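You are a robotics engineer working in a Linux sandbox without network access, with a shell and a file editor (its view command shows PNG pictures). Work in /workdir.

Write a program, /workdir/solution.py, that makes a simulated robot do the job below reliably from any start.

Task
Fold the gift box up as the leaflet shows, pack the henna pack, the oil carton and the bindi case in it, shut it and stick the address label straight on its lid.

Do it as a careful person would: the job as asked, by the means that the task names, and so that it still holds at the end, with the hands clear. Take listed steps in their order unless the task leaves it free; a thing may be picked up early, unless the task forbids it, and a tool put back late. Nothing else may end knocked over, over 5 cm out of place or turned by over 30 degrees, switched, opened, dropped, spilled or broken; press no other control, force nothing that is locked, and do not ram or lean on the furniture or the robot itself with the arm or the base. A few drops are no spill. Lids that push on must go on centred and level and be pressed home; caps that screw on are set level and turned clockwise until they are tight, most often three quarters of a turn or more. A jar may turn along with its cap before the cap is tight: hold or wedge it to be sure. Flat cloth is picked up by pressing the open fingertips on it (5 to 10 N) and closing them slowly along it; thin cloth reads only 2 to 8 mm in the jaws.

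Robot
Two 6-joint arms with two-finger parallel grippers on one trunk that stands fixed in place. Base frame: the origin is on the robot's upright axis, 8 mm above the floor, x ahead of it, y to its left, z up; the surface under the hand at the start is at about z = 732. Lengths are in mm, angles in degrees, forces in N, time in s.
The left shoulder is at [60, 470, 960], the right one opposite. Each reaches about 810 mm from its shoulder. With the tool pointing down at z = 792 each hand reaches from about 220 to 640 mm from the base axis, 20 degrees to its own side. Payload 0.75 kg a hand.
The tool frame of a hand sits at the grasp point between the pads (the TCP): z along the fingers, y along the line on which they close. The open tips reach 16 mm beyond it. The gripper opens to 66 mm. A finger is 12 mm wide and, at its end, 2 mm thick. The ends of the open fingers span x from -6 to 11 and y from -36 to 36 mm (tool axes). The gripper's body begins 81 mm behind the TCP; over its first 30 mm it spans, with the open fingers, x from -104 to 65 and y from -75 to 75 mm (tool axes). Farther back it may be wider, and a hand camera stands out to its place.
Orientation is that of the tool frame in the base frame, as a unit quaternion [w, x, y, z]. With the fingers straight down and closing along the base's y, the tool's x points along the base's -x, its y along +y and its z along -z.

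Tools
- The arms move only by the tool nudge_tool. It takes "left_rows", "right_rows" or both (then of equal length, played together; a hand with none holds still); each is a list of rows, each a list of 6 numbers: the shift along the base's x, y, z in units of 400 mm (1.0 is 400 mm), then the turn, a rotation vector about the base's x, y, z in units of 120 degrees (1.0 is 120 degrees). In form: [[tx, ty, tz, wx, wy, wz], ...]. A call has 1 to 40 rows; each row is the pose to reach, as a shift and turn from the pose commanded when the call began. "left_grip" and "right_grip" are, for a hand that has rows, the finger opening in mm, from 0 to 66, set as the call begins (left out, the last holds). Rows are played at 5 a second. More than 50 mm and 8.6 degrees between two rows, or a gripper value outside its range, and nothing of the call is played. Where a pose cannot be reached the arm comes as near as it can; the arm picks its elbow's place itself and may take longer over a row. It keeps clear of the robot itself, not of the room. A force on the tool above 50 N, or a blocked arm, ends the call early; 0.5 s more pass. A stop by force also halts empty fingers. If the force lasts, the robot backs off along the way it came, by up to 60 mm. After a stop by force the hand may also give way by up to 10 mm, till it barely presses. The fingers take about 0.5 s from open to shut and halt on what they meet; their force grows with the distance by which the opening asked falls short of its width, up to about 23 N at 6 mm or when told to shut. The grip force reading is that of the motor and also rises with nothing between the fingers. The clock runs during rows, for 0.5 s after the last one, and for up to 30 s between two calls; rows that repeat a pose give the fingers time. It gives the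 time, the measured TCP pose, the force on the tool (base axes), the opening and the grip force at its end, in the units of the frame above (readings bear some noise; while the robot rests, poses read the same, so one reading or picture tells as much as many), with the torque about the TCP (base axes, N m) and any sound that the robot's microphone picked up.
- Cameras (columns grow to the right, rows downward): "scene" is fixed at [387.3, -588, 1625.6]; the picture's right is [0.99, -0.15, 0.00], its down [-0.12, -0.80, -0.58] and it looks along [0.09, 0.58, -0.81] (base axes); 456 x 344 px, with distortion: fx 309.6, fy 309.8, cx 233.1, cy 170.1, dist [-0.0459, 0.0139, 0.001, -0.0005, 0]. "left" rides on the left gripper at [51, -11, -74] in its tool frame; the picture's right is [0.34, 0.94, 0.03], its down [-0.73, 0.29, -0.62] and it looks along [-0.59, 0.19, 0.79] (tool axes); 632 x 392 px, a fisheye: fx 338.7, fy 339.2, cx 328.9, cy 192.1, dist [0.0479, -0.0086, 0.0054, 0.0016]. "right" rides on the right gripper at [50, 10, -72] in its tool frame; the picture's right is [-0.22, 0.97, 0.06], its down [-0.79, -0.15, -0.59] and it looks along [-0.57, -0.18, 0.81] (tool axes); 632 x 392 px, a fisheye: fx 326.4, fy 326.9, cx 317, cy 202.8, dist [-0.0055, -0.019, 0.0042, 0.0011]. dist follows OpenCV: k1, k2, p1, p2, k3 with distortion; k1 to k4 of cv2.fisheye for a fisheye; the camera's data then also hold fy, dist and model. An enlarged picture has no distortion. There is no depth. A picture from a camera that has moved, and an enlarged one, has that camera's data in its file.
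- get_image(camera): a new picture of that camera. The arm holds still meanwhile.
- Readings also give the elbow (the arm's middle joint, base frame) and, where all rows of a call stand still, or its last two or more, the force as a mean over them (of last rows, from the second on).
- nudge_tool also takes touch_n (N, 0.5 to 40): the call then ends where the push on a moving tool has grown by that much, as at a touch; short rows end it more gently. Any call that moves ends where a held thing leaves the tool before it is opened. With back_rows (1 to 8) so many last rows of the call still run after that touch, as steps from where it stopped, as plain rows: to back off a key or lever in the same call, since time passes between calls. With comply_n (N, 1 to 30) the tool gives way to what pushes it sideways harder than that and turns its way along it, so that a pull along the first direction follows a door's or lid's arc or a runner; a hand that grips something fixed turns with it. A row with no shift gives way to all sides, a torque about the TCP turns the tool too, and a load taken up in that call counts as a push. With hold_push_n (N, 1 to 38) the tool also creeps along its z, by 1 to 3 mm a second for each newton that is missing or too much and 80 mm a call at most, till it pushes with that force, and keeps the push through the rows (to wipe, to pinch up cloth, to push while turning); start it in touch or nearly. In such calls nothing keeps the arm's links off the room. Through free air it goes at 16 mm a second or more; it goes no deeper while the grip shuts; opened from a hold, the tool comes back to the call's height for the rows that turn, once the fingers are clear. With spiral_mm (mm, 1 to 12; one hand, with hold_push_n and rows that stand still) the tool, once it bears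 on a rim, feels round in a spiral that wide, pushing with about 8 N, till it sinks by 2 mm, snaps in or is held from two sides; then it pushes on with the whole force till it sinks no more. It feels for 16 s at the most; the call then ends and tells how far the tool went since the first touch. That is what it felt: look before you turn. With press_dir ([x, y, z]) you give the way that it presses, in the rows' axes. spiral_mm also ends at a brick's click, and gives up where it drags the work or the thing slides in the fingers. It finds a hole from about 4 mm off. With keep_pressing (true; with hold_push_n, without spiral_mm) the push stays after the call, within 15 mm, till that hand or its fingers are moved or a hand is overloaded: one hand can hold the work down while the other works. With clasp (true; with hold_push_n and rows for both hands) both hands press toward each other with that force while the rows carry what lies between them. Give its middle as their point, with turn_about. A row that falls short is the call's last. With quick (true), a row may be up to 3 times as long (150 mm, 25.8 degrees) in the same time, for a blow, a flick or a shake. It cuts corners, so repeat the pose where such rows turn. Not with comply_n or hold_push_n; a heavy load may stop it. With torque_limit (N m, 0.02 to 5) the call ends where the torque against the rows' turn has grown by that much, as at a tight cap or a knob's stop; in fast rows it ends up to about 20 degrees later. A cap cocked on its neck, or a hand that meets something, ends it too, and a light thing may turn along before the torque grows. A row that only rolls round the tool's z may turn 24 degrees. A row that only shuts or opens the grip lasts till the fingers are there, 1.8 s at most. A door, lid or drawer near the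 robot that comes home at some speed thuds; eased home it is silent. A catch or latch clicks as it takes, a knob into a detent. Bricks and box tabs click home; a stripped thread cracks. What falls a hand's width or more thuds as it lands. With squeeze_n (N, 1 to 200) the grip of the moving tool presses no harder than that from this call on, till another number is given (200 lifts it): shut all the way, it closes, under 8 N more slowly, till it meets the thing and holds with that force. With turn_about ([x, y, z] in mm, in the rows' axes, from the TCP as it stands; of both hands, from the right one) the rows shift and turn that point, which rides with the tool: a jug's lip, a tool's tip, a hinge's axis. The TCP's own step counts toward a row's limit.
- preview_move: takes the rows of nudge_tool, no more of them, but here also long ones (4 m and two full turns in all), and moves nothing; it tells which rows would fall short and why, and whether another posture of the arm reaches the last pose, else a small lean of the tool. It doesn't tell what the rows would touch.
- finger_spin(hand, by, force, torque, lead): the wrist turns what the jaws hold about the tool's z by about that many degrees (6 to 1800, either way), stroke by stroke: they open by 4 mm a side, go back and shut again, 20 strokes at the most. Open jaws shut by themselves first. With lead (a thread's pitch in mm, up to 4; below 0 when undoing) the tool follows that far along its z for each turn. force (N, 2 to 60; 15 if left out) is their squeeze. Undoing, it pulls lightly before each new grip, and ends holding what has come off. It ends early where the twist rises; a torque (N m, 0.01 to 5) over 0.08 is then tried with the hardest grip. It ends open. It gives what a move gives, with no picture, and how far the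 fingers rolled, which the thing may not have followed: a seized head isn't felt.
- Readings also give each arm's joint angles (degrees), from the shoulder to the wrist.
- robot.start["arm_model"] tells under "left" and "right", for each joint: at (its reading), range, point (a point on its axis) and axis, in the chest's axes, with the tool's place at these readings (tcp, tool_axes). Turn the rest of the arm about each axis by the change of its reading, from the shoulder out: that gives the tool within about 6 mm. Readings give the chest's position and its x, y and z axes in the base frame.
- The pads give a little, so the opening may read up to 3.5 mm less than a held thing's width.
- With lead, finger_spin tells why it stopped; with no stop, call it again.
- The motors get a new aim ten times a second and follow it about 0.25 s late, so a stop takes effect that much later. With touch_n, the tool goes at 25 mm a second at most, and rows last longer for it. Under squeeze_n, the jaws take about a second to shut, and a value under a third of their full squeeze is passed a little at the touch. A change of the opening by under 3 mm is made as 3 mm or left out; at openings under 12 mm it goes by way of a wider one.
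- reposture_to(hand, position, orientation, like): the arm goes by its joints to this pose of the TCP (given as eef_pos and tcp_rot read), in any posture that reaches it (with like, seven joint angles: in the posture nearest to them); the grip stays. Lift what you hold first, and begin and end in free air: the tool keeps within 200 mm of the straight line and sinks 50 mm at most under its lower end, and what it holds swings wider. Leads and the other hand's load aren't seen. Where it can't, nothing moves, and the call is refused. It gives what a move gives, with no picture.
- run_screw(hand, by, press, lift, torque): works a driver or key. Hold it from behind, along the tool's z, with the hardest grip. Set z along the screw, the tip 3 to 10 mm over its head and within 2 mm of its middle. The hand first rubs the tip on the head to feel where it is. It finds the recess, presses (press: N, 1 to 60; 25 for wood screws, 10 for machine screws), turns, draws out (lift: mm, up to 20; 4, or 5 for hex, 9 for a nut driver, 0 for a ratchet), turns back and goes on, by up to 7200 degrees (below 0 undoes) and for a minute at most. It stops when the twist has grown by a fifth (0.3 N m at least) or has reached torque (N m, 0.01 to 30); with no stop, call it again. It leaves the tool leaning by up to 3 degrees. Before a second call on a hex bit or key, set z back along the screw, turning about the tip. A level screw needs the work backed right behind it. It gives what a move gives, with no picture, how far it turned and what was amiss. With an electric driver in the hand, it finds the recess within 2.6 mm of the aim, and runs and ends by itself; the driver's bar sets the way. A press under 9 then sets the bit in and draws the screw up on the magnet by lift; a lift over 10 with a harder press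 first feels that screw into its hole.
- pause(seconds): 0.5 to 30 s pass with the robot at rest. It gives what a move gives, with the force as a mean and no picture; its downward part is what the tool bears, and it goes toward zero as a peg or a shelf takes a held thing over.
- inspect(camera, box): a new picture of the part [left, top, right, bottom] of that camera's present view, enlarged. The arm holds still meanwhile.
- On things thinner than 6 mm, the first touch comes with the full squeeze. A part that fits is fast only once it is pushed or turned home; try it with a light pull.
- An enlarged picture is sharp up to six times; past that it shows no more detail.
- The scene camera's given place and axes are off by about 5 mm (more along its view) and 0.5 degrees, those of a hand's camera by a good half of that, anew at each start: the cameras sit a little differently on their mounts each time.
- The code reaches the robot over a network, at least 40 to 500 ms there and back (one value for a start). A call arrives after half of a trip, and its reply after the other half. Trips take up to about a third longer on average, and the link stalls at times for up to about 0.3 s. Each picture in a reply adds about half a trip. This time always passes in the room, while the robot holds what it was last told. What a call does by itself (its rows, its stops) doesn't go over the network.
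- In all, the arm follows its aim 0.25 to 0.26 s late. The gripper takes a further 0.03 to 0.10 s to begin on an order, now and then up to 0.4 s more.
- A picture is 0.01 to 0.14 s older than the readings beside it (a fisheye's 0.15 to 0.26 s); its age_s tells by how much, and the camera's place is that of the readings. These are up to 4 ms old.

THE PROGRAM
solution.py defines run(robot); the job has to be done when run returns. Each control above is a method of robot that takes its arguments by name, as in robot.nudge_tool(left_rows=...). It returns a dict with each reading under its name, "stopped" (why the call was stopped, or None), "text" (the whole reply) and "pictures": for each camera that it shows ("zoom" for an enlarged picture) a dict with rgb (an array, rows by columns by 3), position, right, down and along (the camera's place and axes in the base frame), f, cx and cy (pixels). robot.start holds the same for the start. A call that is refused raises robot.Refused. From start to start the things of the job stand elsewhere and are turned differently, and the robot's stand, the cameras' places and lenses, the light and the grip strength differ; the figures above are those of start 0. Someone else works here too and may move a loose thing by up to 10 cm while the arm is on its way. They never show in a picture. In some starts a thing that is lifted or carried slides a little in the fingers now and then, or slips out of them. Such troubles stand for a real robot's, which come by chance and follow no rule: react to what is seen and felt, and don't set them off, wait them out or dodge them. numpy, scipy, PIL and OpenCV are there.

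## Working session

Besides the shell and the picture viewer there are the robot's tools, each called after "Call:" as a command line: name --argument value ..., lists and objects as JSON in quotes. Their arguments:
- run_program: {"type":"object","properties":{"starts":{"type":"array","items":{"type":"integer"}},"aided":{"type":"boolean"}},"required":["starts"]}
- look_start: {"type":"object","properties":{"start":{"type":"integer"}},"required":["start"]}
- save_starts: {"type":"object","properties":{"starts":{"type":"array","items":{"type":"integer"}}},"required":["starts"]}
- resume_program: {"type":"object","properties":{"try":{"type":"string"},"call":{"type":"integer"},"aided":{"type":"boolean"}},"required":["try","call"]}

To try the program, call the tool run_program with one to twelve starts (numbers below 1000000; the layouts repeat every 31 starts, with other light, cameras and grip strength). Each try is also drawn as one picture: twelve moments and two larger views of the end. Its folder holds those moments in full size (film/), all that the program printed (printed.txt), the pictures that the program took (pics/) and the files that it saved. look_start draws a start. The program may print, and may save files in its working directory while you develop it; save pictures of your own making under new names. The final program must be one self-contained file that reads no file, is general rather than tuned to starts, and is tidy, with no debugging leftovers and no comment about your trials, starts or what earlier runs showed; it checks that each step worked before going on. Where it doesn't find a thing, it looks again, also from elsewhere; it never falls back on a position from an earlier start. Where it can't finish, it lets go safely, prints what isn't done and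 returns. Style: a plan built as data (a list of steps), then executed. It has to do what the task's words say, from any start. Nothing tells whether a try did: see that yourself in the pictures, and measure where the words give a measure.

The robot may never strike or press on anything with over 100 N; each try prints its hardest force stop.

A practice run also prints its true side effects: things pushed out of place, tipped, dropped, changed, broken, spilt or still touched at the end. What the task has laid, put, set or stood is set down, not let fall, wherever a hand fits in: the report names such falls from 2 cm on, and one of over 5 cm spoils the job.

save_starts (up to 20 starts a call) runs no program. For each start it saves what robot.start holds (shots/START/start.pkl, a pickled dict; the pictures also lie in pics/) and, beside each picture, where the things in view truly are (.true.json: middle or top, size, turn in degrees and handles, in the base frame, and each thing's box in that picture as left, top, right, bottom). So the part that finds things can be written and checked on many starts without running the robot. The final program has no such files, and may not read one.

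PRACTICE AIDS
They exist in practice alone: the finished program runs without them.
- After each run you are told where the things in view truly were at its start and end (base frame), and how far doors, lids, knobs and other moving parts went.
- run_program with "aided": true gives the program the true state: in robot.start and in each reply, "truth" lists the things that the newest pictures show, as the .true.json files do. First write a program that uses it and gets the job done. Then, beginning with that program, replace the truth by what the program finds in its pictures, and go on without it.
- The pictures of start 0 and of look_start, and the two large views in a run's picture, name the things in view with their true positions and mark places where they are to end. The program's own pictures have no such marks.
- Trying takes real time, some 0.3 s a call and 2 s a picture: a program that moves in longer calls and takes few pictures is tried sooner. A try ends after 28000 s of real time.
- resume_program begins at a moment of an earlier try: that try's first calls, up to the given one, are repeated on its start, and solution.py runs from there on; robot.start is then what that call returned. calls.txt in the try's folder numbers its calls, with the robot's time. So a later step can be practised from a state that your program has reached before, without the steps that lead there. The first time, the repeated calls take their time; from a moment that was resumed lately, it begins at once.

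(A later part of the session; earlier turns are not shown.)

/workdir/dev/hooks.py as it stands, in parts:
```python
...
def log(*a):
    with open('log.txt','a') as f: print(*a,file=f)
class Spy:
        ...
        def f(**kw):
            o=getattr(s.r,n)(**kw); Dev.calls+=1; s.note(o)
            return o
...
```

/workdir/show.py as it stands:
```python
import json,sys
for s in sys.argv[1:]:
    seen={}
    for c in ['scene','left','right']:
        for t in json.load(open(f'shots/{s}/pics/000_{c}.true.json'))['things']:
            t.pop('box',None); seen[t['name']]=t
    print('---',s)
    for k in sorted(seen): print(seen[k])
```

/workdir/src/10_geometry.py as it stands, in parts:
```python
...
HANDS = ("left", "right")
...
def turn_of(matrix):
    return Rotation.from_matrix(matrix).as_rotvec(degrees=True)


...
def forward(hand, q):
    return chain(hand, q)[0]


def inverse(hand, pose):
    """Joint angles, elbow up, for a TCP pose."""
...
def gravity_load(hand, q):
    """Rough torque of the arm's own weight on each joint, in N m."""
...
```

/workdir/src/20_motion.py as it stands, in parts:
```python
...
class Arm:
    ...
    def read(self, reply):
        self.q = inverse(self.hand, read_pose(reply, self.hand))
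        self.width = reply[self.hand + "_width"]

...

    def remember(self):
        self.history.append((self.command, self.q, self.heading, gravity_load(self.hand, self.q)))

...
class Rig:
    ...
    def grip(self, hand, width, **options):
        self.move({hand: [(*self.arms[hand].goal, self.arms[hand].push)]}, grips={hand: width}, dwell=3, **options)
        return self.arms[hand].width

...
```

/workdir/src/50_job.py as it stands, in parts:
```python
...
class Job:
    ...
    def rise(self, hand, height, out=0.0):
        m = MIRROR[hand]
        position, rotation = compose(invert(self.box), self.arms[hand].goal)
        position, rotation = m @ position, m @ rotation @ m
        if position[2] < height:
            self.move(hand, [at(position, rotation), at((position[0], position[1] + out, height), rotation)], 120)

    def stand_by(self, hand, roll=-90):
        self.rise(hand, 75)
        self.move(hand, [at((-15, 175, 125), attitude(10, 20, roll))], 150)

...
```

```bash
cd /workdir && cat build.py dev/hooks.py dev/survey.py dev/e3.py dev/lib.py L; cat dev/dry.py dev/model.py
```

```text
import sys,glob,base64,zlib,re
src=''.join(open(f).read() for f in sorted(glob.glob('/workdir/src/*.py')))
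if sys.argv[1]=='final':
    out='\n'.join(l for l in src.split('\n') if not l.endswith('# DEV'))
else:
    st=''
    if len(sys.argv)>2:
        d=glob.glob('/workdir/runs/'+sys.argv[2]+'*')[0]; import pickle; raw=pickle.load(open(f'{d}/states.pkl','rb'))[sys.argv[3]]
        st=base64.b64encode(zlib.compress(raw)).decode()
        import pickle; print('resume',d,'call',pickle.loads(raw)['calls'])
    out=src+open('/workdir/dev/model.py').read()+open('/workdir/dev/hooks.py').read()+open('/workdir/dev/survey.py').read()+'\nSTATE=%r\n'%st+open('/workdir/dev/'+sys.argv[1]+'.py').read()
compile(out,'solution.py','exec'); open('/workdir/solution.py','w').write(out)

# ======== DEV HOOKS
import pickle, base64, zlib, traceback, time
np.set_printoptions(suppress=True, precision=2, linewidth=220)
class Dev:
    states={}; calls=0; rec=[]; truth={}; views=[]; rig=None; job=None; npic=0; t0=time.process_time(); quiet=False; fresh=set()
def log(*a):
    with open('log.txt','a') as f: print(*a,file=f)
class Spy:
    def __init__(s,robot): s.r=robot; s.start=robot.start; s.Refused=robot.Refused; s.note(robot.start)
    def note(s,o):
        Dev.fresh={t['name'] for t in o.get('truth') or []}
        for t in o.get('truth') or []: Dev.truth[t['name']]=t
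    def __getattr__(s,n):
        def f(**kw):
            o=getattr(s.r,n)(**kw); Dev.calls+=1; s.note(o)
            return o
        return f
SHORT={'front wall':'F','back wall':'B','lid':'lid','tuck flap':'flap'}
for _h in HANDS:
    for _k,_v in {'front ear':'fe','back ear':'be','outer wall':'o','wall top':'t','inner wall':'i','lid wing':'w'}.items(): SHORT[_h+' '+_k]=_h[0].upper()+_v
def tstate():
    T=Dev.truth
    if 'gift box' not in T: return ''
    b=T['gift box']
    return 'box%s y%.0f t%s '%([int(v) for v in b['centre']],b['yaw']+90,b.get('tilt'))+' '.join('%s=%.0f%s'%(v,T['gift box '+k]['now'],'' if 'gift box '+k in Dev.fresh else '?') for k,v in SHORT.items() if 'gift box '+k in T and abs(T['gift box '+k]['now'])>=1)
def tchange():
    s=tstate().replace(', ',',').replace('?','').split(); old=getattr(Dev,'last',[]); Dev.last=s
    return ' '.join(x for x in s if x not in old)
_play=Rig.play
def play(self,call):
    try: return _play(self,call)
    finally:
        o=self.reply; s='#%d'%Dev.calls
        Dev.rec.append(dict(call=Dev.calls,o={k:v for k,v in o.items() if k!='pictures'},arms={h:dict(q=a.q,aim=a.aim,cmd=a.command,heading=a.heading,sag=a.sag,friction=a.friction,tip=a.tip,goal=a.goal) for h,a in self.arms.items()},hands=[h for h in HANDS if h+'_rows' in call],box=getattr(Dev.job,'box',None)))
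        Dev.states[str(Dev.calls)]=freeze()
        box=getattr(Dev.job,'box',None)
        for h in HANDS:
            if h+'_rows' in call:
                a=self.arms[h]; fr=invert(box) if box is not None else (np.zeros(3),np.eye(3))
                g=apply(fr,a.goal[0]); s+=' %s %s e%s F%s w%.0f'%(h[0].upper(),g.round(0),(apply(fr,a.tip[0])-g).round(1),(fr[1]@o[h+'_contact_force']).round(0),a.width)
        _L,_R=self.arms['left'],self.arms['right']; _g=hand_gap(_L.tip,_L.width,_R.tip,_R.width)
        if _g[0]<8: s+=' GAP %.0f %s'%_g
        notes=[l for l in o['text'].split('\n') if not l.startswith(('clock','left_','right_','chest','left joints','right joints'))]
        import re
        if not Dev.quiet or notes: log(re.sub(r' +',' ',s).replace('. ',' ').replace('.]',']').replace('[ ','['),'|',tchange(),o['stopped'] or '',notes or '')
Rig.play=play
_look=Rig.look
def look(self,c,*a,**k):
    v=_look(self,c,*a,**k)
    Dev.views.append(dict(cam=c,call=Dev.calls,lens=v.lens,png=cv2.imencode('.png',v.rgb)[1],pose=v.pose,truth=dict(Dev.truth),fresh=set(Dev.fresh),tips={h:self.arms[h].tip for h in HANDS},widths={h:self.arms[h].width for h in HANDS},box=getattr(Dev.job,'box',None),angles=dict(getattr(Dev.job,'angles',{}))))
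    return v
Rig.look=look
def snap(name,centre=(40,0,30),w=170,cams=('scene',)):
    rig=Dev.rig
    for cam in cams:
        if cam=='scene':
            v=View(Dev.scene,camera_pose(Dev.scene)); c=apply(Dev.job.box,centre); u=v.project(c); r=w*v.lens['f']/np.linalg.norm(c-v.pose[0])
            bx=np.clip(np.r_[u-[r,.75*r],u+[r,.75*r]],0,[455,343,455,343])
            rgb=rig.robot.inspect(camera='scene',box=[int(x) for x in bx])['pictures']['zoom']['rgb']
        else: rgb=rig.look(cam).rgb[::-1,::-1]
        Dev.npic+=1; cv2.imwrite('s%02d_%s_%s.png'%(Dev.npic,name,cam[0]),np.asarray(rgb,np.uint8)[...,::-1])
    log('  snap',Dev.npic,name,tstate())
def freeze():
    rig=Dev.rig
    return pickle.dumps(dict(rig={k:({a:b for a,b in v.items() if a not in('pictures','truth')} if k=='reply' else v) for k,v in rig.__dict__.items() if k not in('arms','robot')},arms={h:a.__dict__ for h,a in rig.arms.items()},job={k:v for k,v in Dev.job.__dict__.items() if k not in('rig','arms')},calls=Dev.calls,truth=Dev.truth,scene=Dev.scene))
def checkpoint(name):
    Dev.states[name]=freeze()
    log('== checkpoint',name,'call',Dev.calls,'t %.0f cpu %.0f'%(Dev.rig.reply['clock'],time.process_time()-Dev.t0),tstate())
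def run(robot):
    spy=Spy(robot)
    if STATE:
        st=pickle.loads(zlib.decompress(base64.b64decode(STATE)))
        rig=Rig.__new__(Rig); rig.__dict__.update(st['rig']); rig.robot=spy; rig.arms={}
        for h in HANDS: rig.arms[h]=Arm.__new__(Arm); rig.arms[h].__dict__.update(st['arms'][h])
        job=Job(rig); job.__dict__.update(st['job']); Dev.calls=st['calls']; Dev.truth=dict(st['truth'],**Dev.truth); Dev.scene=st['scene']
    else:
        rig=Rig(spy); job=Job(rig); Dev.scene=dict(robot.start['pictures']['scene'],rgb=np.zeros((1,1,3)))
    Dev.rig,Dev.job=rig,job
    try: experiment(job)
    except Exception: log(traceback.format_exc()); print(traceback.format_exc()[-50:])
    pickle.dump(Dev.views,open('views.pkl','wb'))
    pickle.dump(Dev.states,open('states.pkl','wb'))
    pickle.dump(Dev.rec,open('rec.pkl','wb'))
    print('END',tstate())
def draw(*a,**k): pass

TNAME={'front':'front wall','back':'back wall','lid':'lid','flap':'tuck flap'}; TCENTRE={'front':(-77.7,0),'back':(78.2,0),'lid':(154.5,0)}
for _h,_s in SIDE.items():
    for _k,_v,_c in (('front ear','front ear',(-76.7,107.1)),('back ear','back ear',(76.7,107.1)),('wing','lid wing',(155.2,96.2)),('outer','outer wall',(0,114.9)),('top','wall top',(0,144.8)),('inner','inner wall',(0,173.8))):
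        TNAME[_h+' '+_k]=_h+' '+_v; TCENTRE[_h+' '+_k]=(_c[0],_s*_c[1])
def true_box(T,fresh,z):
    A={k:T['gift box '+v]['now'] for k,v in TNAME.items() if 'gift box '+v in T}; P=panel_poses(A); b=T['gift box']
    pairs=[(np.zeros(3),b['centre'])]+[(apply(P[k],vec(*c,1.5)),T['gift box '+TNAME[k]]['centre']) for k,c in TCENTRE.items() if 'gift box '+TNAME[k] in fresh and (PANELS[k][0]=='floor' or all(abs(A.get(n,0))<2 for n in A if n.split()[0]==k.split()[0] and n.split()[-1] in('outer','top','inner')) and k.endswith('inner'))]
    m,t=np.array([p[0] for p in pairs]),np.array([p[1] for p in pairs])
    x=least_squares(lambda x:np.r_[((m@rz(x[2]).T-t)[:,:2]+x[:2]).ravel(),x[2]-b['yaw']-90],[*b['centre'][:2],b['yaw']+90]).x
    return (vec(x[0],x[1],z),rz(x[2])),A
def relocate(job):
    job.box,job.angles=true_box(Dev.truth,Dev.fresh,job.box[0][2]); log('  relocate',job.box[0],'%.1f'%yaw_of(job.box))
def survey(job,hand):
    job.stand_by(hand)
    for r,d in ((attitude(0,35,-90),270),(attitude(25,-5,-20),290)):
        _,R,_=job.placed(hand,at((0,0,0),r))
        job.rig.move({hand:[viewpoint(job.rig,hand,apply(job.box,vec(10,30*SIDE[hand],20)),R,d)]},150,dwell=1)
        job.rig.look(hand)
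    job.stand_by(hand); relocate(job)
def experiment(job):
    r, finger = attitude(0, 66, -90), (13.6, 0, -26)
    for width, z in ((12, 47), (6, 46)):
        job.move('left', [at((0, 88, z), r, finger, -18 * UP)], 25, grip=width, dwell=1)
    job.lock_side('right'); survey(job,'right'); job.stand_by('left'); checkpoint('side')
import glob,pickle,sys,json
for _f in sorted(glob.glob('/workdir/src/*.py')): exec(compile(open(_f).read(),_f,'exec'))
np.set_printoptions(suppress=True,precision=2,linewidth=220)
def log(*a): print(*a)
def views(run):
    out=[]
    for d in pickle.load(open(glob.glob('/workdir/runs/'+run+'*')[0]+'/views.pkl','rb')):
        v=View(dict(d['lens'],rgb=cv2.imdecode(d['png'],1)),d['pose']); v.d=d; out.append(v)
    return out
def save(name,im): cv2.imwrite('/workdir/pics/'+name+'.png',np.ascontiguousarray(im[...,::-1]) if im.ndim==3 else im)
def scatter(sets,w=330,h=260,title=''):
    im=np.full((h,w,3),255,np.uint8); al=np.vstack([np.c_[x,y] for x,y in sets]); lo,hi=al.min(0),al.max(0); hi=hi+1e-6
    f=lambda p:(int(15+(p[0]-lo[0])/(hi[0]-lo[0])*(w-30)),int(h-15-(p[1]-lo[1])/(hi[1]-lo[1])*(h-30)))
    cv2.line(im,f((lo[0],0)),f((hi[0],0)),(200,200,200)); cv2.line(im,f((0,lo[1])),f((0,hi[1])),(200,200,200))
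    for (x,y),c in zip(sets,[(255,0,0),(0,0,255),(0,160,0),(200,120,0)]):
        for p in zip(x,y): cv2.circle(im,f(p),2,c,-1)
    cv2.putText(im,'%s x %.1f..%.1f y %.1f..%.1f'%(title,lo[0],hi[0],lo[1],hi[1]),(3,12),0,.4,(0,0,0)); return im
#!/bin/bash
# show log of the latest (or given) run and montage its snaps
cd /workdir; D=$(ls -d runs/${1}* | tail -1); echo $D; date +%H:%M
grep -v '^  File\|^    ' $D/log.txt | tail -${2:-60} | cut -c1-${3:-260}
ls $D/s[0-9]*.png >/dev/null 2>&1 && python3 mont.py pics/m.png ${COLS:-4} ${W:-440} 0 $(ls $D/s[0-9]*.png | tail -${N:-16})
# dry run of an experiment with ideal motion: reach, plate, hand-hand and table clearances; draws moments
exec(open('/workdir/dev/lib.py').read()); exec(open('/workdir/dev/model.py').read())
exec(open('/workdir/dev/survey.py').read())
SHOTS=[]; VERBOSE=True; WORST={}
def log(*a): pass
def checkpoint(*a): pass
def snap(*a,**k): pass
def tstate(): return ''
def relocate(job): pass
Rig.look=lambda *a:None
class FakeRobot:
    def pause(s,**k): return {}
def dry_job(x=380,y=0,yaw=0,z=742,state=None):
    rig=Rig.__new__(Rig); rig.robot=FakeRobot(); rig.arms={}; rig.reply={'text':'','stopped':None}
    st=state or pickle.loads(pickle.load(open('/workdir/runs/006_start1/states.pkl','rb'))['cal']); rig.mounts=st['rig']['mounts']
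    for h in HANDS:
        a=rig.arms[h]=Arm.__new__(Arm); a.__dict__.update(st['arms'][h])
    job=Job(rig); job.box=(vec(x,y,z),rz(yaw)); rig.job=job
    if state: job.__dict__.update(st['job'])
    return job
def _rows(self,steps):
    self.todo=steps; return []
def _play(self,call):
    import inspect
    who='/'.join(f.function for f in inspect.stack()[2:6] if f.function not in('move','<module>','experiment','<lambda>','dry'))
    hs=[h for h in HANDS if h+'_rows' in call]; res={}
    cards={n:apply(p,edge_points(PANELS[n][3],8)[0]+1.5*UP) for n,p in panel_poses(self.job.angles).items()}
    def note(k,v):
        res[k]=min(res.get(k,(999,)),v)
    for h in hs:
        if h+'_grip' in call: self.arms[h].width=call[h+'_grip']
    for i in range(len(self.arms[hs[0]].todo)):
        for h in hs:
            a=self.arms[h]; t,a.push=a.todo[i]; q=a.joints_for(t); note('jump',(-np.abs(q-a.q).max(),i)); a.q=a.aim=q
            m=np.minimum(q-JOINT_LOW,JOINT_HIGH-q); note('joint',(m.min(),'j%d'%m.argmin(),i)); note('plate',(*plate_gap(h,t,a.width),i))
            for k,p in hand_model(a.width).items():
                b=apply(compose(invert(self.job.box),t),p[1])
                if not k.startswith('fin'): note('table',(b[:,2].min(),k,i))
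                if (b[:,2]<82).any(): note('wide',(-np.abs(b[b[:,2]<82,1]).max(),k,i))
                if not k.startswith('fin'):
                    for n,c in cards.items(): note('card',((apply(compose(invert(t),self.job.box),c)@p[2][:,:3].T+p[2][:,3]).max(1).min(),k,n,i))
        L,R=self.arms['left'],self.arms['right']; note('hands',(*hand_gap(L.tip,L.width,R.tip,R.width),i))
    bad={k:v for k,v in res.items() if v[0]<dict(joint=2,plate=3,table=12,hands=8,wide=-240,card=2,jump=-25)[k]}
    if bad and VERBOSE: print(' ',who,hs[0][0].upper(),'; '.join('%s %.0f %s'%(k,v[0],' '.join(map(str,v[1:]))) for k,v in bad.items()))
    return 'click'
Arm.rows_for=_rows; Rig.play=_play; _reaches=Arm.reaches
_move=Rig.move
def _m(self,*a,**k):
    Arm.reaches=lambda s,t:True
    try: return _move(self,*a,**k)
    finally: Arm.reaches=_reaches
Rig.move=_m
def render(hands,A,title='',eyes=((-1,0.0,0.25),(0,1,0.1),(-0.01,0,1)),size=330,scale=0.62):
    tris=[]
    for k,p in panel_polys(A).items():
        for i in range(1,len(p)-1): tris.append((p[[0,i,i+1]],(255,150,190)))
    for (t,w),c in zip(hands,((120,160,255),(130,220,130))):
        for v,_,_,sim in hand_model(w).values():
            for s in sim: tris.append((apply(t,v[s]),c))
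    ims=[]
    for e in eyes:
        e=unit(vec(*e)); r=unit(np.cross(-e,UP)); u=np.cross(r,-e); M=np.array([r,-u,e]); im=np.full((size,size,3),255,np.uint8); Z=np.full((size,size),-1e9)
        for t,c in tris:
            p=(t-vec(20,0,90))@M.T*scale+[size/2,size/2,0]; n=np.cross(p[1]-p[0],p[2]-p[0])
            if np.linalg.norm(n)<1e-6: continue
            n=unit(n); m=np.zeros((size,size),np.uint8); cv2.fillConvexPoly(m,np.round(p[:,:2]).astype(np.int32),1); yy,xx=np.nonzero(m)
            z=np.clip(p[0,2]-(n[0]*(xx-p[0,0])+n[1]*(yy-p[0,1]))/(n[2]+1e-9),p[:,2].min(),p[:,2].max()); k=z>Z[yy,xx]
            Z[yy[k],xx[k]]=z[k]; im[yy[k],xx[k]]=np.array(c)*(0.45+0.55*abs(n@unit(vec(.4,-.6,1))))
        ims.append(im)
    im=np.hstack(ims); cv2.putText(im,title,(3,14),0,.5,(0,0,0)); return im
def draw(job,title='',**A):
    import os
    if title not in os.environ.get('DRAW','').split(','): return
    SHOTS.append(render([(compose(invert(job.box),a.tip),a.width) for a in job.arms.values()],A,title))
def show(cols=1):
    while len(SHOTS)%cols: SHOTS.append(SHOTS[0]*0)
    save('m',np.vstack([np.hstack(SHOTS[i:i+cols]) for i in range(0,len(SHOTS),cols)]))
if len(sys.argv)>1 and sys.argv[0].endswith('dry.py'):
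    exec(open('/workdir/dev/'+sys.argv[1]+'.py').read())
    if len(sys.argv)>3:
        experiment(dry_job(state=pickle.loads(pickle.load(open(glob.glob('/workdir/runs/'+sys.argv[2]+'*')[0]+'/states.pkl','rb'))[sys.argv[3]])))
    else:
        for pose in eval(sys.argv[2]) if len(sys.argv)>2 else [(384,35,-3)]:
            print(pose); experiment(dry_job(*pose))
    if SHOTS: show()
# ---- dev-only geometric model
import itertools
from scipy.spatial import ConvexHull
def _box(x,y,z): return np.array(list(itertools.product(x,y,z)),float)
def hand_parts(w):
    P={}
    for s in (1,-1):
        h=w/2
        P['fin%+d'%s]=np.vstack([_box((-5,10),(s*h,s*(h+2)),(0,)),_box((-24,18),(s*h,s*(h+23)),(-55,)),_box((-29,27),(s*h,s*(h+28)),(-70,-88))])
    P['rail']=_box((-38,20),(-78,78),(-120,-90)); P['cam']=_box((35,65),(-30,30),(-125,-86))
    P['mount']=np.vstack([_box((-110,-62),(-24,24),(-155,-110)),_box((-40,),(-24,24),(-150,-125))]); P['body']=_box((-30,30),(-32,32),(-235,-120))
    return P
_H={}
def hand_model(w):
    w=int(round(w))
    if w not in _H:
        out={}
        for k,v in hand_parts(w).items():
            hull=ConvexHull(v); pts=[v]
            for a,b in {tuple(sorted(e)) for t in hull.simplices for e in itertools.combinations(t,2)}:
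                pts.append(np.linspace(v[a],v[b],int(np.linalg.norm(v[a]-v[b])/7)+2))
            out[k]=(v,np.vstack(pts),hull.equations,hull.simplices)
        _H[w]=out
    return _H[w]
def hand_gap(ta,wa,tb,wb):
    best=(999,'')
    if np.linalg.norm(ta[0]-tb[0])>450: return best
    for (t1,w1,t2,w2,rev) in ((ta,wa,tb,wb,0),(tb,wb,ta,wa,1)):
        rel=compose(invert(t2),t1)
        for k,(v,pts,_,_) in hand_model(w1).items():
            p=apply(rel,pts)
            for k2,(_,_,eq,_) in hand_model(w2).items():
                best=min(best,(float((p@eq[:,:3].T+eq[:,3]).max(1).min()),k2+'/'+k if rev else k+'/'+k2))
    return best
def plate_gap(hand,tip,w):
    q=inverse(hand,(tip[0]-16*tip[1][:,2],tip[1])); pts=chain(hand,q)[1]
    def d(p):
        e=np.c_[p[:,0]-171,p[:,2]-888]; return np.linalg.norm(np.maximum(e,0),axis=1)+np.minimum(e.max(1),0)
    return min([(float(d(apply(tip,m[1])).min()),k) for k,m in hand_model(w).items()]+[(float(d(np.linspace(pts[2],pts[3],30)).min())-32,'arm')])
def _sym(half): return half+[(x,-y) for x,y in half[::-1]]
def panel_polys(A):
    """A: dict short name -> angle; returns dict name -> mid-plane polygon in the box frame"""
    def H(p,ax,a): r=matrix_of(vec(*ax)*a); p=vec(*p,1.5); return p-r@p,r
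    g=lambda k:A.get(k,0.)
    I=(np.zeros(3),np.eye(3)); F=H((-51.6,0),(0,1,0),g('F')); B=H((51.6,0),(0,-1,0),g('B')); L=compose(B,H((104.6,0),(0,-1,0),g('lid'))); T=compose(L,H((202.6,0),(0,-1,0),g('flap')))
    P={'base':(I,_sym([(-51.6,88.3),(51.6,88.3)])),'F':(F,_sym([(-103.7,85),(-51.6,85)])),'B':(B,_sym([(51.6,85),(104.6,85)])),'lid':(L,_sym([(104.6,77),(202.6,77)])),'flap':(T,_sym([(202.6,72),(229,72),(242.8,65.3),(249.2,51.7)]))}
    for n,s in (('L',1),('R',-1)):
        m=lambda pts:[(x,s*y) for x,y in pts]; Y=lambda y,k:H((0,s*y),(s,0,0),g(n+k))
        ear=[(54.3,85),(101.6,85),(100,106.7),(85.9,131.4),(58.3,131.4),(54.3,127.4)]
        P[n+'be']=(compose(B,Y(85,'be')),m(ear)); P[n+'fe']=(compose(F,Y(85,'fe')),m([(-x,y) for x,y in ear]))
        O=Y(88.3,'o'); Tp=compose(O,Y(141.4,'t')); In=compose(Tp,Y(147.9,'i'))
        P[n+'o']=(O,m([(-52.3,88.3),(52.3,88.3),(52.3,141.4),(-52.3,141.4)])); P[n+'t']=(Tp,m([(-48.4,141.4),(48.4,141.4),(48,147.9),(-48,147.9)]))
        P[n+'i']=(In,m([(-48,147.9),(48,147.9),(45.4,197.5),(-45.4,197.5)]))
        P[n+'w']=(compose(L,Y(77,'w')),m([(105.8,77),(108.8,88.5),(118,100),(133,111.8),(148.5,120),(181.5,120),(196.1,77)]))
    return {k:apply(p,np.c_[np.array(pts),np.full(len(pts),1.5)]) for k,(p,pts) in P.items()}
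```

```bash
cd /workdir && ./L 032 40; ./L 031 40; ls runs/032_start1 runs/032_start1/film; python3 show.py 1 | head -60
```

```text
runs/032_start1
10:03
#153 L [-0 59 49] e[1.8 1 -1 ] F[6 -2 10] w11 | box[386,33,746] y-5 t1 F=92 B=87 lid=2 Lfe=76 Lbe=79 Lo=1 Rfe=84 Rbe=85 Ro=78 Rt=1 Ri=1 Rw=-10  
#154 L [-0 59 48] e[1.2 1 -1.4] F[2 0 19] w6 | box[386,33,745] t0 F=93 B=85 Lfe=75 Lbe=78  
#155 R [-3 -212 63] e[-0.3 -0.2 -0.7] F[-1 0 2] w52 |   
#156 R [-3 -77 40] e[0.2 3.4 2.3] F[0 3 6] w52 | box[387,34,745] y-4 Lfe=76 Lbe=80 Rfe=90 Rbe=90 Ro=90 Rt=68 Ri=49  
#157 R [-3 -70 32] e[0.9 0.2 1.7] F[-3 -6 5] w42 | F=92 Lbe=79 Ri=61  
#158 R [-3 -73 27] e[0.8 2.3 0.2] F[1 3 2] w33 | Rt=69 Ri=73 stopped in row 2 (right hand): the held thing left the tool; the commanded pose is now the measured one ['stopped in row 2 (right hand): the held thing left the tool; the commanded pose is now the me
Traceback (most recent call last):
<run_path>.Failed: a move ended early

runs/031_start1
10:03
#134 R [-15 -180 5] e[0.9 -0.7 0.1] F[1 -2 10] w65 |   
#135 R [-11 -180 5] e[2.3 -0.6 0.2] F[-7 -3 -2] w66 | y-5 Lfe=73  
  set [2.3  0.77 0.07]
#136 R [-9 -180 5] e[-0.2 -0.6 -0.2] F[-8 -2 -1] w66 |   
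  set [-0.17  0.82 -0.14]
#137 R [-9 -161 63] e[10.1 0.6 5.6] F[-1 -1 -3] w66 | box[386,33,745] Lfe=72 Ro=9 Ri=1  
  miss [10.18 -0.67  5.09]
#138 R [-14 -177 13] e[-0.2 -0.5 -0.6] F[1 0 2] w66 |   
#139 R [-6 -177 13] e[1.5 -0.6 -0.1] F[-8 -6 2] w66 | Ro=8  
#140 R [-11 -90 83] e[2.9 -1.1 -0.1] F[-5 -7 -1] w66 GAP 1 mount/mount | Rfe=85 Rbe=85 Ro=78 Rt=5 Ri=4  
#142 R [-35 -140 130] e[-0 1.1 0.7] F[3 6 -1] w66 | Lfe=71 Rfe=84 Rt=1 Ri=1  
== checkpoint raised call 142 t 364 cpu 0 box[386, 33, 745] y-5 t0 F=74 B=72 lid=3 Lfe=71 Lbe=79 Rfe=84 Rbe=85? Ro=78? Rt=1 Ri=1 Rw=-10?
#143 L [-14 33 80] e[0.7 -1.1 0.2] F[-1 0 -3] w30 |   
#144 L [-0 61 68] e[-0.7 -0.2 -0.6] F[-4 1 3] w58 |   
#145 L [-0 60 54] e[1.2 -0.4 3.9] F[1 1 25] w57 | Lfe=73 Lbe=80  
#146 L [-0 59 53] e[2 1 3.6] F[-4 5 26] w50 | F=80 B=75 lid=2 Lfe=72  
#147 L [-0 59 52] e[2.6 1.1 3.4] F[-6 6 26] w40 | F=86 B=79 Lfe=71 Lbe=79  
#148 L [-0 59 50] e[2.7 1.2 4 ] F[-5 6 25] w33 | F=90 B=83  
#149 L [-0 59 48] e[2.7 -0.2 4.6] F[-3 3 24] w25 | F=91 B=82 Lfe=75 Lbe=80  
#150 L [-0 59 46] e[2.3 -0.6 4.3] F[-4 3 25] w18 | F=92 B=85 Lfe=76  
  snap 2 ears box[386, 33, 745] y-5 t0 F=92 B=85 lid=2 Lfe=76 Lbe=80 Rfe=84? Rbe=85? Ro=78? Rt=1? Ri=1 Rw=-10?
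== checkpoint squared call 152 t 378 cpu 0 box[386, 33, 745] y-5 t0 F=92 B=85 lid=2 Lfe=76 Lbe=80 Rfe=84? Rbe=85? Ro=78? Rt=1? Ri=1 Rw=-10?
#153 R [-3 -206 63] e[1.2 -0.9 -0.3] F[1 1 2] w40 | F=93  
#154 R [-3 -71 40] e[0.7 6.8 17.6] F[-4 -1 22] w40 | Rfe=90 Rbe=90 Ro=90 Rt=68 Ri=23  
#155 R [-3 -73 28] e[0.8 7.6 28.8] F[-8 -7 37] w36 | Rt=70 Ri=22  
#156 R [-3 -77 22] e[1 8.5 34.9] F[-10 -10 43] w31 | Ri=23  
#157 R [-3 -81 18] e[1.4 9.1 39 ] F[-11 -13 35] w24 | Rt=69  
#158 R [-3 -84 17] e[1.6 9.9 39.8] F[-10 -10 35] w18 | Ri=25  
#159 R [-3 -85 17] e[3.4 7.7 40.9] F[-10 -16 31] w0 | Lfe=77 Rt=73 Ri=19  
  snap 4 pinch box[386, 33, 745] y-5 t0 F=93? B=85? lid=2? Lfe=77 Lbe=80 Rfe=90 Rbe=90 Ro=90 Rt=73 Ri=19 Rw=-10
#162 R [-3 -85 17] e[5.4 6.7 42 ] F[1 2 2] w30 | Lbe=81 Rt=70 Ri=17  
#163 R [-3 -85 75] e[3.8 -1.7 -0.7] F[1 -0 -2] w30 | Rbe=88 Ro=84 Rt=49 Ri=10  
#164 R [-15 -175 125] e[0.5 0.7 0.5] F[3 4 -0] w30 | Rt=41 Ri=8  
#165 R [-23 -170 111] e[-0.9 0.1 -2.1] F[0 0 2] w30 |   
#167 R [-135 -7 142] e[0.5 0.2 0.2] F[-0 -9 0] w30 |   
#169 R [-15 -175 125] e[1.5 0.6 0.9] F[2 5 -2] w30 | box[387,33,745]  
  relocate [386.24  26.27 744.69] -4.0
#170 L [-0 65 75] e[0.2 -0.2 0 ] F[4 -1 -4] w18 | box[386,33,745] F=82 B=81 Lfe=78 Lbe=79  
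#171 L [-15 175 125] e[0.4 -0.7 1 ] F[0 1 -3] w18 | Rfe=84 Ro=51  
== checkpoint side call 171 t 420 cpu 1 box[386, 33, 745] y-5 t0 F=82? B=81? lid=2? Lfe=78 Lbe=79 Rfe=84 Rbe=88? Ro=51 Rt=41 Ri=8 Rw=-10
runs/032_start1:
calls.txt
film
film.png
log.txt
pics
printed.txt
rec.pkl
solution.py
states.pkl
views.pkl

runs/032_start1/film:
00_316s.png
01_316s.png
02_333s.png
03_333s.png
04_351s.png
05_351s.png
06_372s.png
07_372s.png
08_392s.png
09_392s.png
10_394s.png
11_394s.png
--- 1
{'name': 'address label', 'centre': [411.0, -401.0, 818.0], 'size': [55.0, 78.0, 0.0], 'yaw': -70.0, 'tilt': 0, 'foot_top_z': [818.0, 819.0]}
{'name': 'bindi case', 'centre': [511.0, 272.0, 759.0], 'size': [53.0, 43.0, 17.0], 'yaw': 57.0, 'tilt': 0, 'foot_top_z': [751.0, 768.0]}
{'name': 'gift box', 'centre': [384.0, 35.0, 745.0], 'size': [176.0, 103.0, 3.0], 'yaw': -93.0, 'tilt': 0, 'foot_top_z': [743.0, 746.0]}
{'name': 'gift box front wall', 'centre': [306.0, 39.0, 745.0], 'moves': 'turns', 'axis': [0.06, 1.0, 0.0], 'pivot': [332.0, 37.0, 745.0], 'now': 0.0, 'shut_open': [90.0, 0.0]}
{'name': 'gift box inside', 'top': [388.0, 34.0, 746.0], 'size': [132.0, 76.0], 'yaw': -93.0}
{'name': 'gift box left back ear', 'centre': [466.0, 137.0, 745.0], 'handles': [[463.0, 155.0, 745.0]], 'moves': 'turns', 'axis': [1.0, -0.06, 0.0], 'pivot': [467.0, 115.0, 745.0], 'now': 0.0, 'shut_open': [90.0, 0.0]}
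{'name': 'gift box left front ear', 'centre': [313.0, 146.0, 745.0], 'handles': [[318.0, 163.0, 745.0]], 'moves': 'turns', 'axis': [1.0, -0.06, 0.0], 'pivot': [310.0, 124.0, 745.0], 'now': -0.0, 'shut_open': [90.0, 0.0]}
{'name': 'gift box left inner wall', 'centre': [394.0, 208.0, 745.0], 'handles': [[395.0, 226.0, 745.0]], 'moves': 'turns', 'axis': [1.0, -0.06, 0.0], 'pivot': [392.0, 182.0, 745.0], 'now': -0.0, 'shut_open': [90.0, 0.0]}
{'name': 'gift box left outer wall', 'centre': [390.0, 149.0, 745.0], 'moves': 'turns', 'axis': [1.0, -0.06, 0.0], 'pivot': [389.0, 123.0, 745.0], 'now': -0.0, 'shut_open': [90.0, 0.0]}
{'name': 'gift box left wall top', 'centre': [392.0, 179.0, 745.0], 'moves': 'turns', 'axis': [1.0, -0.06, 0.0], 'pivot': [392.0, 176.0, 745.0], 'now': -0.0, 'shut_open': [90.0, 0.0]}
{'name': 'gift box right front ear', 'centre': [301.0, -68.0, 745.0], 'handles': [[304.0, -86.0, 745.0]], 'moves': 'turns', 'axis': [-1.0, 0.06, 0.0], 'pivot': [300.0, -46.0, 745.0], 'now': -0.0, 'shut_open': [90.0, 0.0]}
{'name': 'gift box right inner wall', 'centre': [374.0, -139.0, 745.0], 'handles': [[373.0, -157.0, 745.0]], 'moves': 'turns', 'axis': [-1.0, 0.06, 0.0], 'pivot': [375.0, -113.0, 745.0], 'now': -0.0, 'shut_open': [90.0, 0.0]}
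{'name': 'gift box right outer wall', 'centre': [377.0, -80.0, 745.0], 'moves': 'turns', 'axis': [-1.0, 0.06, 0.0], 'pivot': [379.0, -54.0, 745.0], 'now': -0.0, 'shut_open': [90.0, 0.0]}
{'name': 'gift box right wall top', 'centre': [376.0, -110.0, 745.0], 'moves': 'turns', 'axis': [-1.0, 0.06, 0.0], 'pivot': [376.0, -107.0, 745.0], 'now': -0.0, 'shut_open': [90.0, 0.0]}
{'name': 'henna pack', 'centre': [612.0, 349.0, 759.0], 'size': [125.0, 30.0, 17.0], 'yaw': 135.0, 'tilt': 0, 'foot_top_z': [751.0, 768.0]}
{'name': 'oil carton', 'centre': [575.0, 295.0, 761.0], 'size': [66.0, 22.0, 21.0], 'yaw': 101.0, 'tilt': 0, 'foot_top_z': [751.0, 772.0]}
```

```bash
cd /workdir && python3 mont.py pics/m.png 2 640 0 runs/032_start1/film/10_394s.png runs/032_start1/film/11_394s.png; python3 -c "
import cv2; print(cv2.imread('/workdir/runs/032_start1/film.png').shape, cv2.imread('/workdir/runs/032_start1/film/10_394s.png').shape)"; cat runs/032_start1/printed.txt | head -30; cat mont.py
```

```text
(1000, 1280, 3) (400, 640, 3)
ded early")
<run_path>.Failed: a move ended early

END box[387, 34, 745] y-4 t0 F=92 B=85? lid=2? Lfe=76 Lbe=79 Rfe=90 Rbe=90 Ro=90 Rt=69 Ri=73 Rw=-10?
import sys
from PIL import Image, ImageDraw
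# usage: mont.py out cols scale rot files...
out,cols,w,rot=sys.argv[1],int(sys.argv[2]),int(sys.argv[3]),int(sys.argv[4]); fs=sys.argv[5:]
ims=[]
for f in fs:
    im=Image.open(f).convert('RGB')
    if rot: im=im.rotate(rot,expand=True)
    im=im.resize((w,int(im.height*w/im.width)),Image.LANCZOS)
    ImageDraw.Draw(im).text((3,3),'/'.join(f.split('/')[-3::2]),fill=(255,255,0))
    ims.append(im)
h=max(i.height for i in ims); rows=(len(ims)+cols-1)//cols
W=Image.new('RGB',(w*cols,h*rows))
for i,im in enumerate(ims): W.paste(im,(w*(i%cols),h*(i//cols)))
W.save(out)
```

View /workdir/runs/032_start1/film.png

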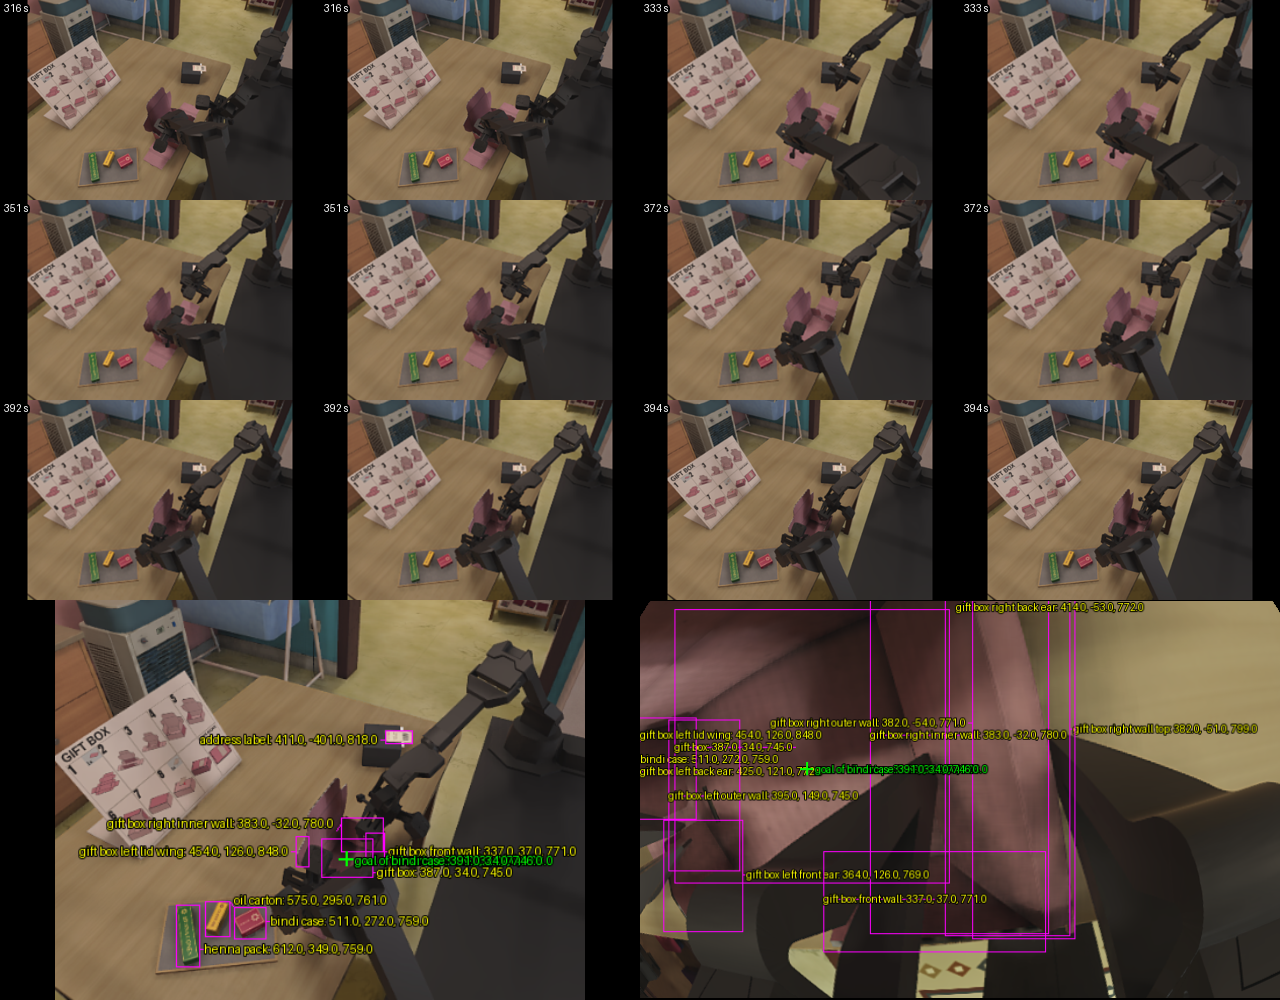

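```bash
cd /workdir && python3 -c "
import pickle,numpy as np
r=pickle.load(open('runs/032_start1/rec.pkl','rb'))
for x in r[-3:]:
    o=x['o']; print(x['call']); print(o['text'][:1500] if x is r[-1] else '', {k:o[k] for k in o if 'left' in k and ('pos' in k or 'force' in k)})
print(r[-1]['o'].keys())
"
```

```text
156
 {'left_eef_pos': [394.8, 107.4, 798.4], 'left_contact_force': [-0.3, 0.7, 19.1], 'left_gripper_force': 0.0}
157
 {'left_eef_pos': [394.8, 107.3, 798.4], 'left_contact_force': [0.4, 1.1, 19.4], 'left_gripper_force': 0.1}
158
clock: 393.9
left_eef_pos: [394.8, 107.2, 798.4]
left_tcp_rot: [0.377, 0.622, 0.557, -0.402]
left_contact_force: [-0.2, 0.5, 0.9]
left_ft_torque: [0.13, -0.04, 0.0]
left_width: 6.3
left_gripper_force: 0.0
left_joint angles: [27.1, 42.9, 0.0, 107.9, 97.4, 59.2, -149.6]
left_elbow: [281.1, 357.0, 1139.2]
right_eef_pos: [371.5, -39.2, 786.0]
right_tcp_rot: [0.009, 0.99, -0.056, 0.132]
right_contact_force: [1.6, 3.3, 1.6]
right_ft_torque: [-0.07, 0.03, 0.01]
right_width: 33.4
right_gripper_force: 0.7
right_joint angles: [59.3, 44.2, 0.0, 76.9, -17.3, 54.0, -104.5]
right_elbow: [188.0, -253.3, 1134.1]
right joints allow a turn about the tool's z of: [280.0, -70.0]
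chest position: [-0.5, -0.1, 960.0]
chest axes: [[1.0, 0.0, 0.0001], [0.0, 1.0, 0.0], [-0.0001, 0.0, 1.0]]
stopped in row 2 (right hand): the held thing left the tool; the commanded pose is now the measured one {'left_eef_pos': [394.8, 107.2, 798.4], 'left_contact_force': [-0.2, 0.5, 0.9], 'left_gripper_force': 0.0}
dict_keys(['stopped', 'text', 'clock', 'left_eef_pos', 'left_tcp_rot', 'left_contact_force', 'left_ft_torque', 'left_width', 'left_gripper_force', 'left_joint angles', 'left_elbow', 'right_eef_pos', 'right_tcp_rot', 'right_contact_force', 'right_ft_torque', 'right_width', 'right_gripper_force', 'right_joint angles', 'right_elbow', "right joints allow a turn about the tool's z of", 'chest position', 'chest axes', 'stopped in row 2 (right hand)', 'truth'])
```

```bash
cd /workdir && python3 - <<'E'
import re
s=open('src/20_motion.py').read()
s=s.replace('''    def remember(self):''','''    def halt(self):
        """After a stop the command is the measured pose."""
        self.command, self.aim = forward(self.hand, self.q), self.q
        self.push, self.lead, self.heading = np.zeros(3), np.zeros(6), np.zeros(6)

    def remember(self):''')
open('src/20_motion.py','w').write(s)
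E
cat > dev/e3.py <<'E'
def experiment(job):
    for a in job.arms.values(): a.halt()
    rig=job.rig
    o=rig.robot.nudge_tool(right_rows=[[0]*6]*3); log(o['left_eef_pos'],o['left_contact_force'],o['right_eef_pos'],o['right_contact_force'],o['right_width'])
    o=rig.robot.nudge_tool(left_rows=[[0]*6]*3); log(o['left_eef_pos'],o['left_contact_force'],o['right_eef_pos'],o['right_contact_force'])
    rig.grip('right',60)
    for h in ('right','left'):
        job.stand_by(h)
        job.rise(h,140)
        job.stand_by(h)
E
python3 build.py e3 032 158
```

```text
resume /workdir/runs/032_start1 call 158
```

Call:
resume_program --try "032_start1" --call 158 --aided true

```text
start 1: the program ran to its end; ended at 413 s after 11 calls; force stops 0; side effects: none; picture: runs/033_start1/film.png
truly, at the start (base frame, mm): gift box middle [384.0, 35.0, 745.0], turned -93.0 degrees; henna pack middle [612.0, 349.0, 759.0], turned 135.0 degrees; gift box inside top [388.0, 34.0, 746.0], turned -93.0 degrees; oil carton middle [575.0, 295.0, 761.0], turned 101.0 degrees; bindi case middle [511.0, 272.0, 759.0], turned 57.0 degrees; address label middle [411.0, -401.0, 818.0], turned -70.0 degrees; gift box left inner wall middle [394.0, 208.0, 745.0], turned to -0.0 degrees (shut 90.0, open 0.0); gift box left wall top middle [392.0, 179.0, 745.0], turned to -0.0 degrees (shut 90.0, open 0.0); gift box left outer wall middle [390.0, 149.0, 745.0], turned to -0.0 degrees (shut 90.0, open 0.0); gift box left front ear middle [313.0, 146.0, 745.0], turned to -0.0 degrees (shut 90.0, open 0.0); gift box right front ear middle [301.0, -68.0, 745.0], turned to -0.0 degrees (shut 90.0, open 0.0); gift box left back ear middle [466.0, 137.0, 745.0], turned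 to 0.0 degrees (shut 90.0, open 0.0); gift box right outer wall middle [377.0, -80.0, 745.0], turned to -0.0 degrees (shut 90.0, open 0.0); gift box right wall top middle [376.0, -110.0, 745.0], turned to -0.0 degrees (shut 90.0, open 0.0); gift box front wall middle [306.0, 39.0, 745.0], turned to 0.0 degrees (shut 90.0, open 0.0); gift box right inner wall middle [374.0, -139.0, 745.0], turned to -0.0 degrees (shut 90.0, open 0.0)
truly, at the end (base frame, mm): gift box middle [387.0, 32.0, 745.0], turned -94.0 degrees; henna pack middle [612.0, 349.0, 759.0], turned 135.0 degrees; oil carton middle [575.0, 295.0, 761.0], turned 101.0 degrees; bindi case middle [511.0, 272.0, 759.0], turned 57.0 degrees; gift box right inner wall middle [379.0, -74.0, 813.0], turned to 39.3 degrees (shut 90.0, open 0.0); gift box right wall top middle [378.0, -90.0, 789.0], turned to 37.5 degrees (shut 90.0, open 0.0); gift box left lid wing middle [459.0, 123.0, 847.0], turned to 0.0 degrees (shut 90.0, open 0.0); gift box right lid wing middle [449.0, -69.0, 847.0], turned to -10.0 degrees (shut 90.0, open 0.0); gift box left inner wall middle [399.0, 205.0, 746.0], turned to 0.1 degrees (shut 90.0, open 0.0); gift box left front ear middle [359.0, 124.0, 772.0], turned to 75.2 degrees (shut 90.0, open 0.0); gift box right outer wall middle [379.0, -73.0, 765.0], turned to 50.9 degrees (shut 90.0, open 0.0); gift box left wall top middle [397.0, 176.0, 745.0], turned to 0.5 degrees (shut 90.0, open 0.0); gift box right front ear middle [348.0, -53.0, 773.0], turned to 84.5 degrees (shut 90.0, open 0.0); gift box left back ear middle [427.0, 121.0, 773.0], turned to 72.6 degrees (shut 90.0, open 0.0); gift box left outer wall middle [395.0, 146.0, 745.0], turned to 0.5 degrees (shut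 90.0, open 0.0); gift box right back ear middle [414.0, -59.0, 773.0], turned to 79.4 degrees (shut 90.0, open 0.0)
truly, parts that move: gift box left inner wall turns from 90 (shut) to 0 (open) degrees: -0 at the start, -0 to 0.1 on the way, 0.1 at the end; gift box left wall top turns from 90 (shut) to 0 (open) degrees: -0 at the start, -0 to 0.5 on the way, 0.5 at the end; gift box left outer wall turns from 90 (shut) to 0 (open) degrees: -0 at the start, -0 to 4.4 on the way, 0.5 at the end; gift box left front ear turns from 90 (shut) to 0 (open) degrees: -0 at the start, -0 to 78.2 on the way, 75.2 at the end; gift box right front ear turns from 90 (shut) to 0 (open) degrees: -0 at the start, -0 to 89.6 on the way, 84.5 at the end; gift box left back ear turns from 90 (shut) to 0 (open) degrees: 0 at the start, 0 to 79.6 on the way, 72.6 at the end; gift box right outer wall turns from 90 (shut) to 0 (open) degrees: -0 at the start, -0 to 90.2 on the way, 50.9 at the end; gift box right wall top turns from 90 (shut) to 0 (open) degrees: -0 at the start, -0 to 68.7 on the way, 37.5 at the end
END box[387, 32, 745] y-4 t0 F=82? B=81? lid=2? Lfe=75 Lbe=73 Rfe=84 Rbe=79? Ro=51 Rt=38 Ri=39 Rw=-10
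```

```bash
cd /workdir && ./L 033 40
```

```text
runs/033_start1
10:04
[394.8, 107.3, 798.6] [-0.3, 0.5, 1.4] [371.6, -39.3, 785.9] [2.5, 3.2, 1.5] 33.4
[394.8, 107.3, 798.6] [0.6, -0.3, 0.1] [371.6, -39.3, 785.9] [2.4, 3.3, 1.4]
#161 R [-2 -71 27] e[-0 0.7 3.7] F[-1 0 -2] w60 | box[387,34,745] y-4 t0 F=92 B=85 lid=2 Lfe=76 Lbe=79 Rfe=89 Rbe=88 Ro=83 Rt=64 Ri=64 Rw=-10  
#162 R [-2 -71 75] e[2.3 4.6 11 ] F[-0 0 -3] w60 | box[387,32,751] t4 Lfe=78 Lbe=76 Lo=4 Rfe=87 Rbe=84 Ro=66 Rt=38 Ri=39  
#163 R [-15 -175 125] e[2.1 5.2 13.3] F[3 4 -0] w60 | box[387,32,745] t0 F=88 B=83 Lfe=75 Lbe=73  
#164 R [-15 -175 140] e[1.9 5 12.5] F[-0 1 -3] w60 |   
#165 R [-15 -175 125] e[1.3 3.7 9.4] F[-0 -0 2] w60 |   
#166 L [1 60 75] e[3 -1.7 9.2] F[5 -2 -4] w6 | F=82 B=81  
#167 L [-15 175 125] e[0.4 -1.1 7.7] F[0 1 -4] w6 | Rfe=84 Ro=51  
#168 L [-15 175 140] e[3.4 -1.5 9.7] F[0 0 -3] w6 | Rbe=79  
#169 L [-15 175 125] e[2.4 -1 7.1] F[0 -0 2] w6 |   
```

```bash
cd /workdir && cat > dev/t12.py <<'E'
exec(open('/workdir/dev/lib.py').read())
r0=pickle.load(open('runs/032_start1/rec.pkl','rb'))[-1]
r=pickle.load(open('runs/033_start1/rec.pkl','rb'))
for h in HANDS:
    a=r0['arms'][h]; bias=a['sag']*gravity_load(h,a['q']); m=forward(h,a['q']); c=forward(h,a['q']+bias)
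    print(h,'bias',bias,'cart',c[0]-m[0],turn_of(c[1]@m[1].T))
    for x in r:
        if h in x['hands']:
            a=x['arms'][h]; mot=a['q']+a['sag']*gravity_load(h,a['q'])+a['friction']*a['heading']; f=forward(h,mot)
            print(x['call'],mot-inverse(h,a['cmd']),f[0]-a['cmd'][0],turn_of(f[1]@a['cmd'][1].T),turn_of(a['cmd'][1].T@f[1]))
E
python3 dev/t12.py
```

```text
left bias [-0.   -1.07 -0.27  0.2   0.27  0.  ] cart [ 3.99 -2.48 10.74] [-0.92 -1.07  0.04]
166 [-0.06 -0.77 -0.35  0.09  0.5   0.08] [ 2.61 -1.77  9.2 ] [-0.93 -0.76 -0.12] [-0.24 -0.86  0.81]
167 [-0.3  -0.73 -0.55  0.74  1.28 -1.  ] [ 0.18 -0.9   7.75] [-0.67 -0.   -0.62] [ 0.11 -0.78  0.47]
168 [-0.22 -0.73 -0.93  0.23  0.93 -0.71] [ 2.83 -1.48  9.93] [-0.62 -0.75 -0.6 ] [-0.58 -0.66  0.74]
169 [-0.26 -0.46 -0.86  0.19  1.13 -1.09] [ 2.39 -1.18  7.14] [-0.37 -0.42 -1.  ] [-0.11 -0.49  1.03]
right bias [-0.   -1.32 -0.41 -0.04 -0.01 -0.  ] cart [ 3.33  5.38 14.27] [ 1.47 -0.92  0.03]
161 [ 0.01 -0.33 -0.18  0.15  0.39 -0.07] [0.05 0.63 3.73] [ 0.13 -0.01 -0.1 ] [ 0.1  -0.01  0.13]
162 [ 0.05 -0.59 -1.1  -0.08  0.67 -0.02] [ 2.39  3.84 11.31] [ 0.82 -0.66 -0.07] [0.84 0.57 0.3 ]
163 [ 0.85 -0.63 -2.22 -2.88  2.54  3.63] [ 2.62  5.   13.79] [-0.5  -0.74 -0.75] [0.99 0.51 0.33]
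164 [ 0.92 -0.56 -2.02 -2.83  2.1   3.64] [ 2.16  4.7  13.13] [-0.39 -0.89 -0.9 ] [1.18 0.41 0.43]
165 [ 0.97 -0.45 -1.64 -3.32  1.9   4.2 ] [1.77 3.94 9.7 ] [-0.76 -0.8  -0.92] [1.12 0.79 0.45]
```

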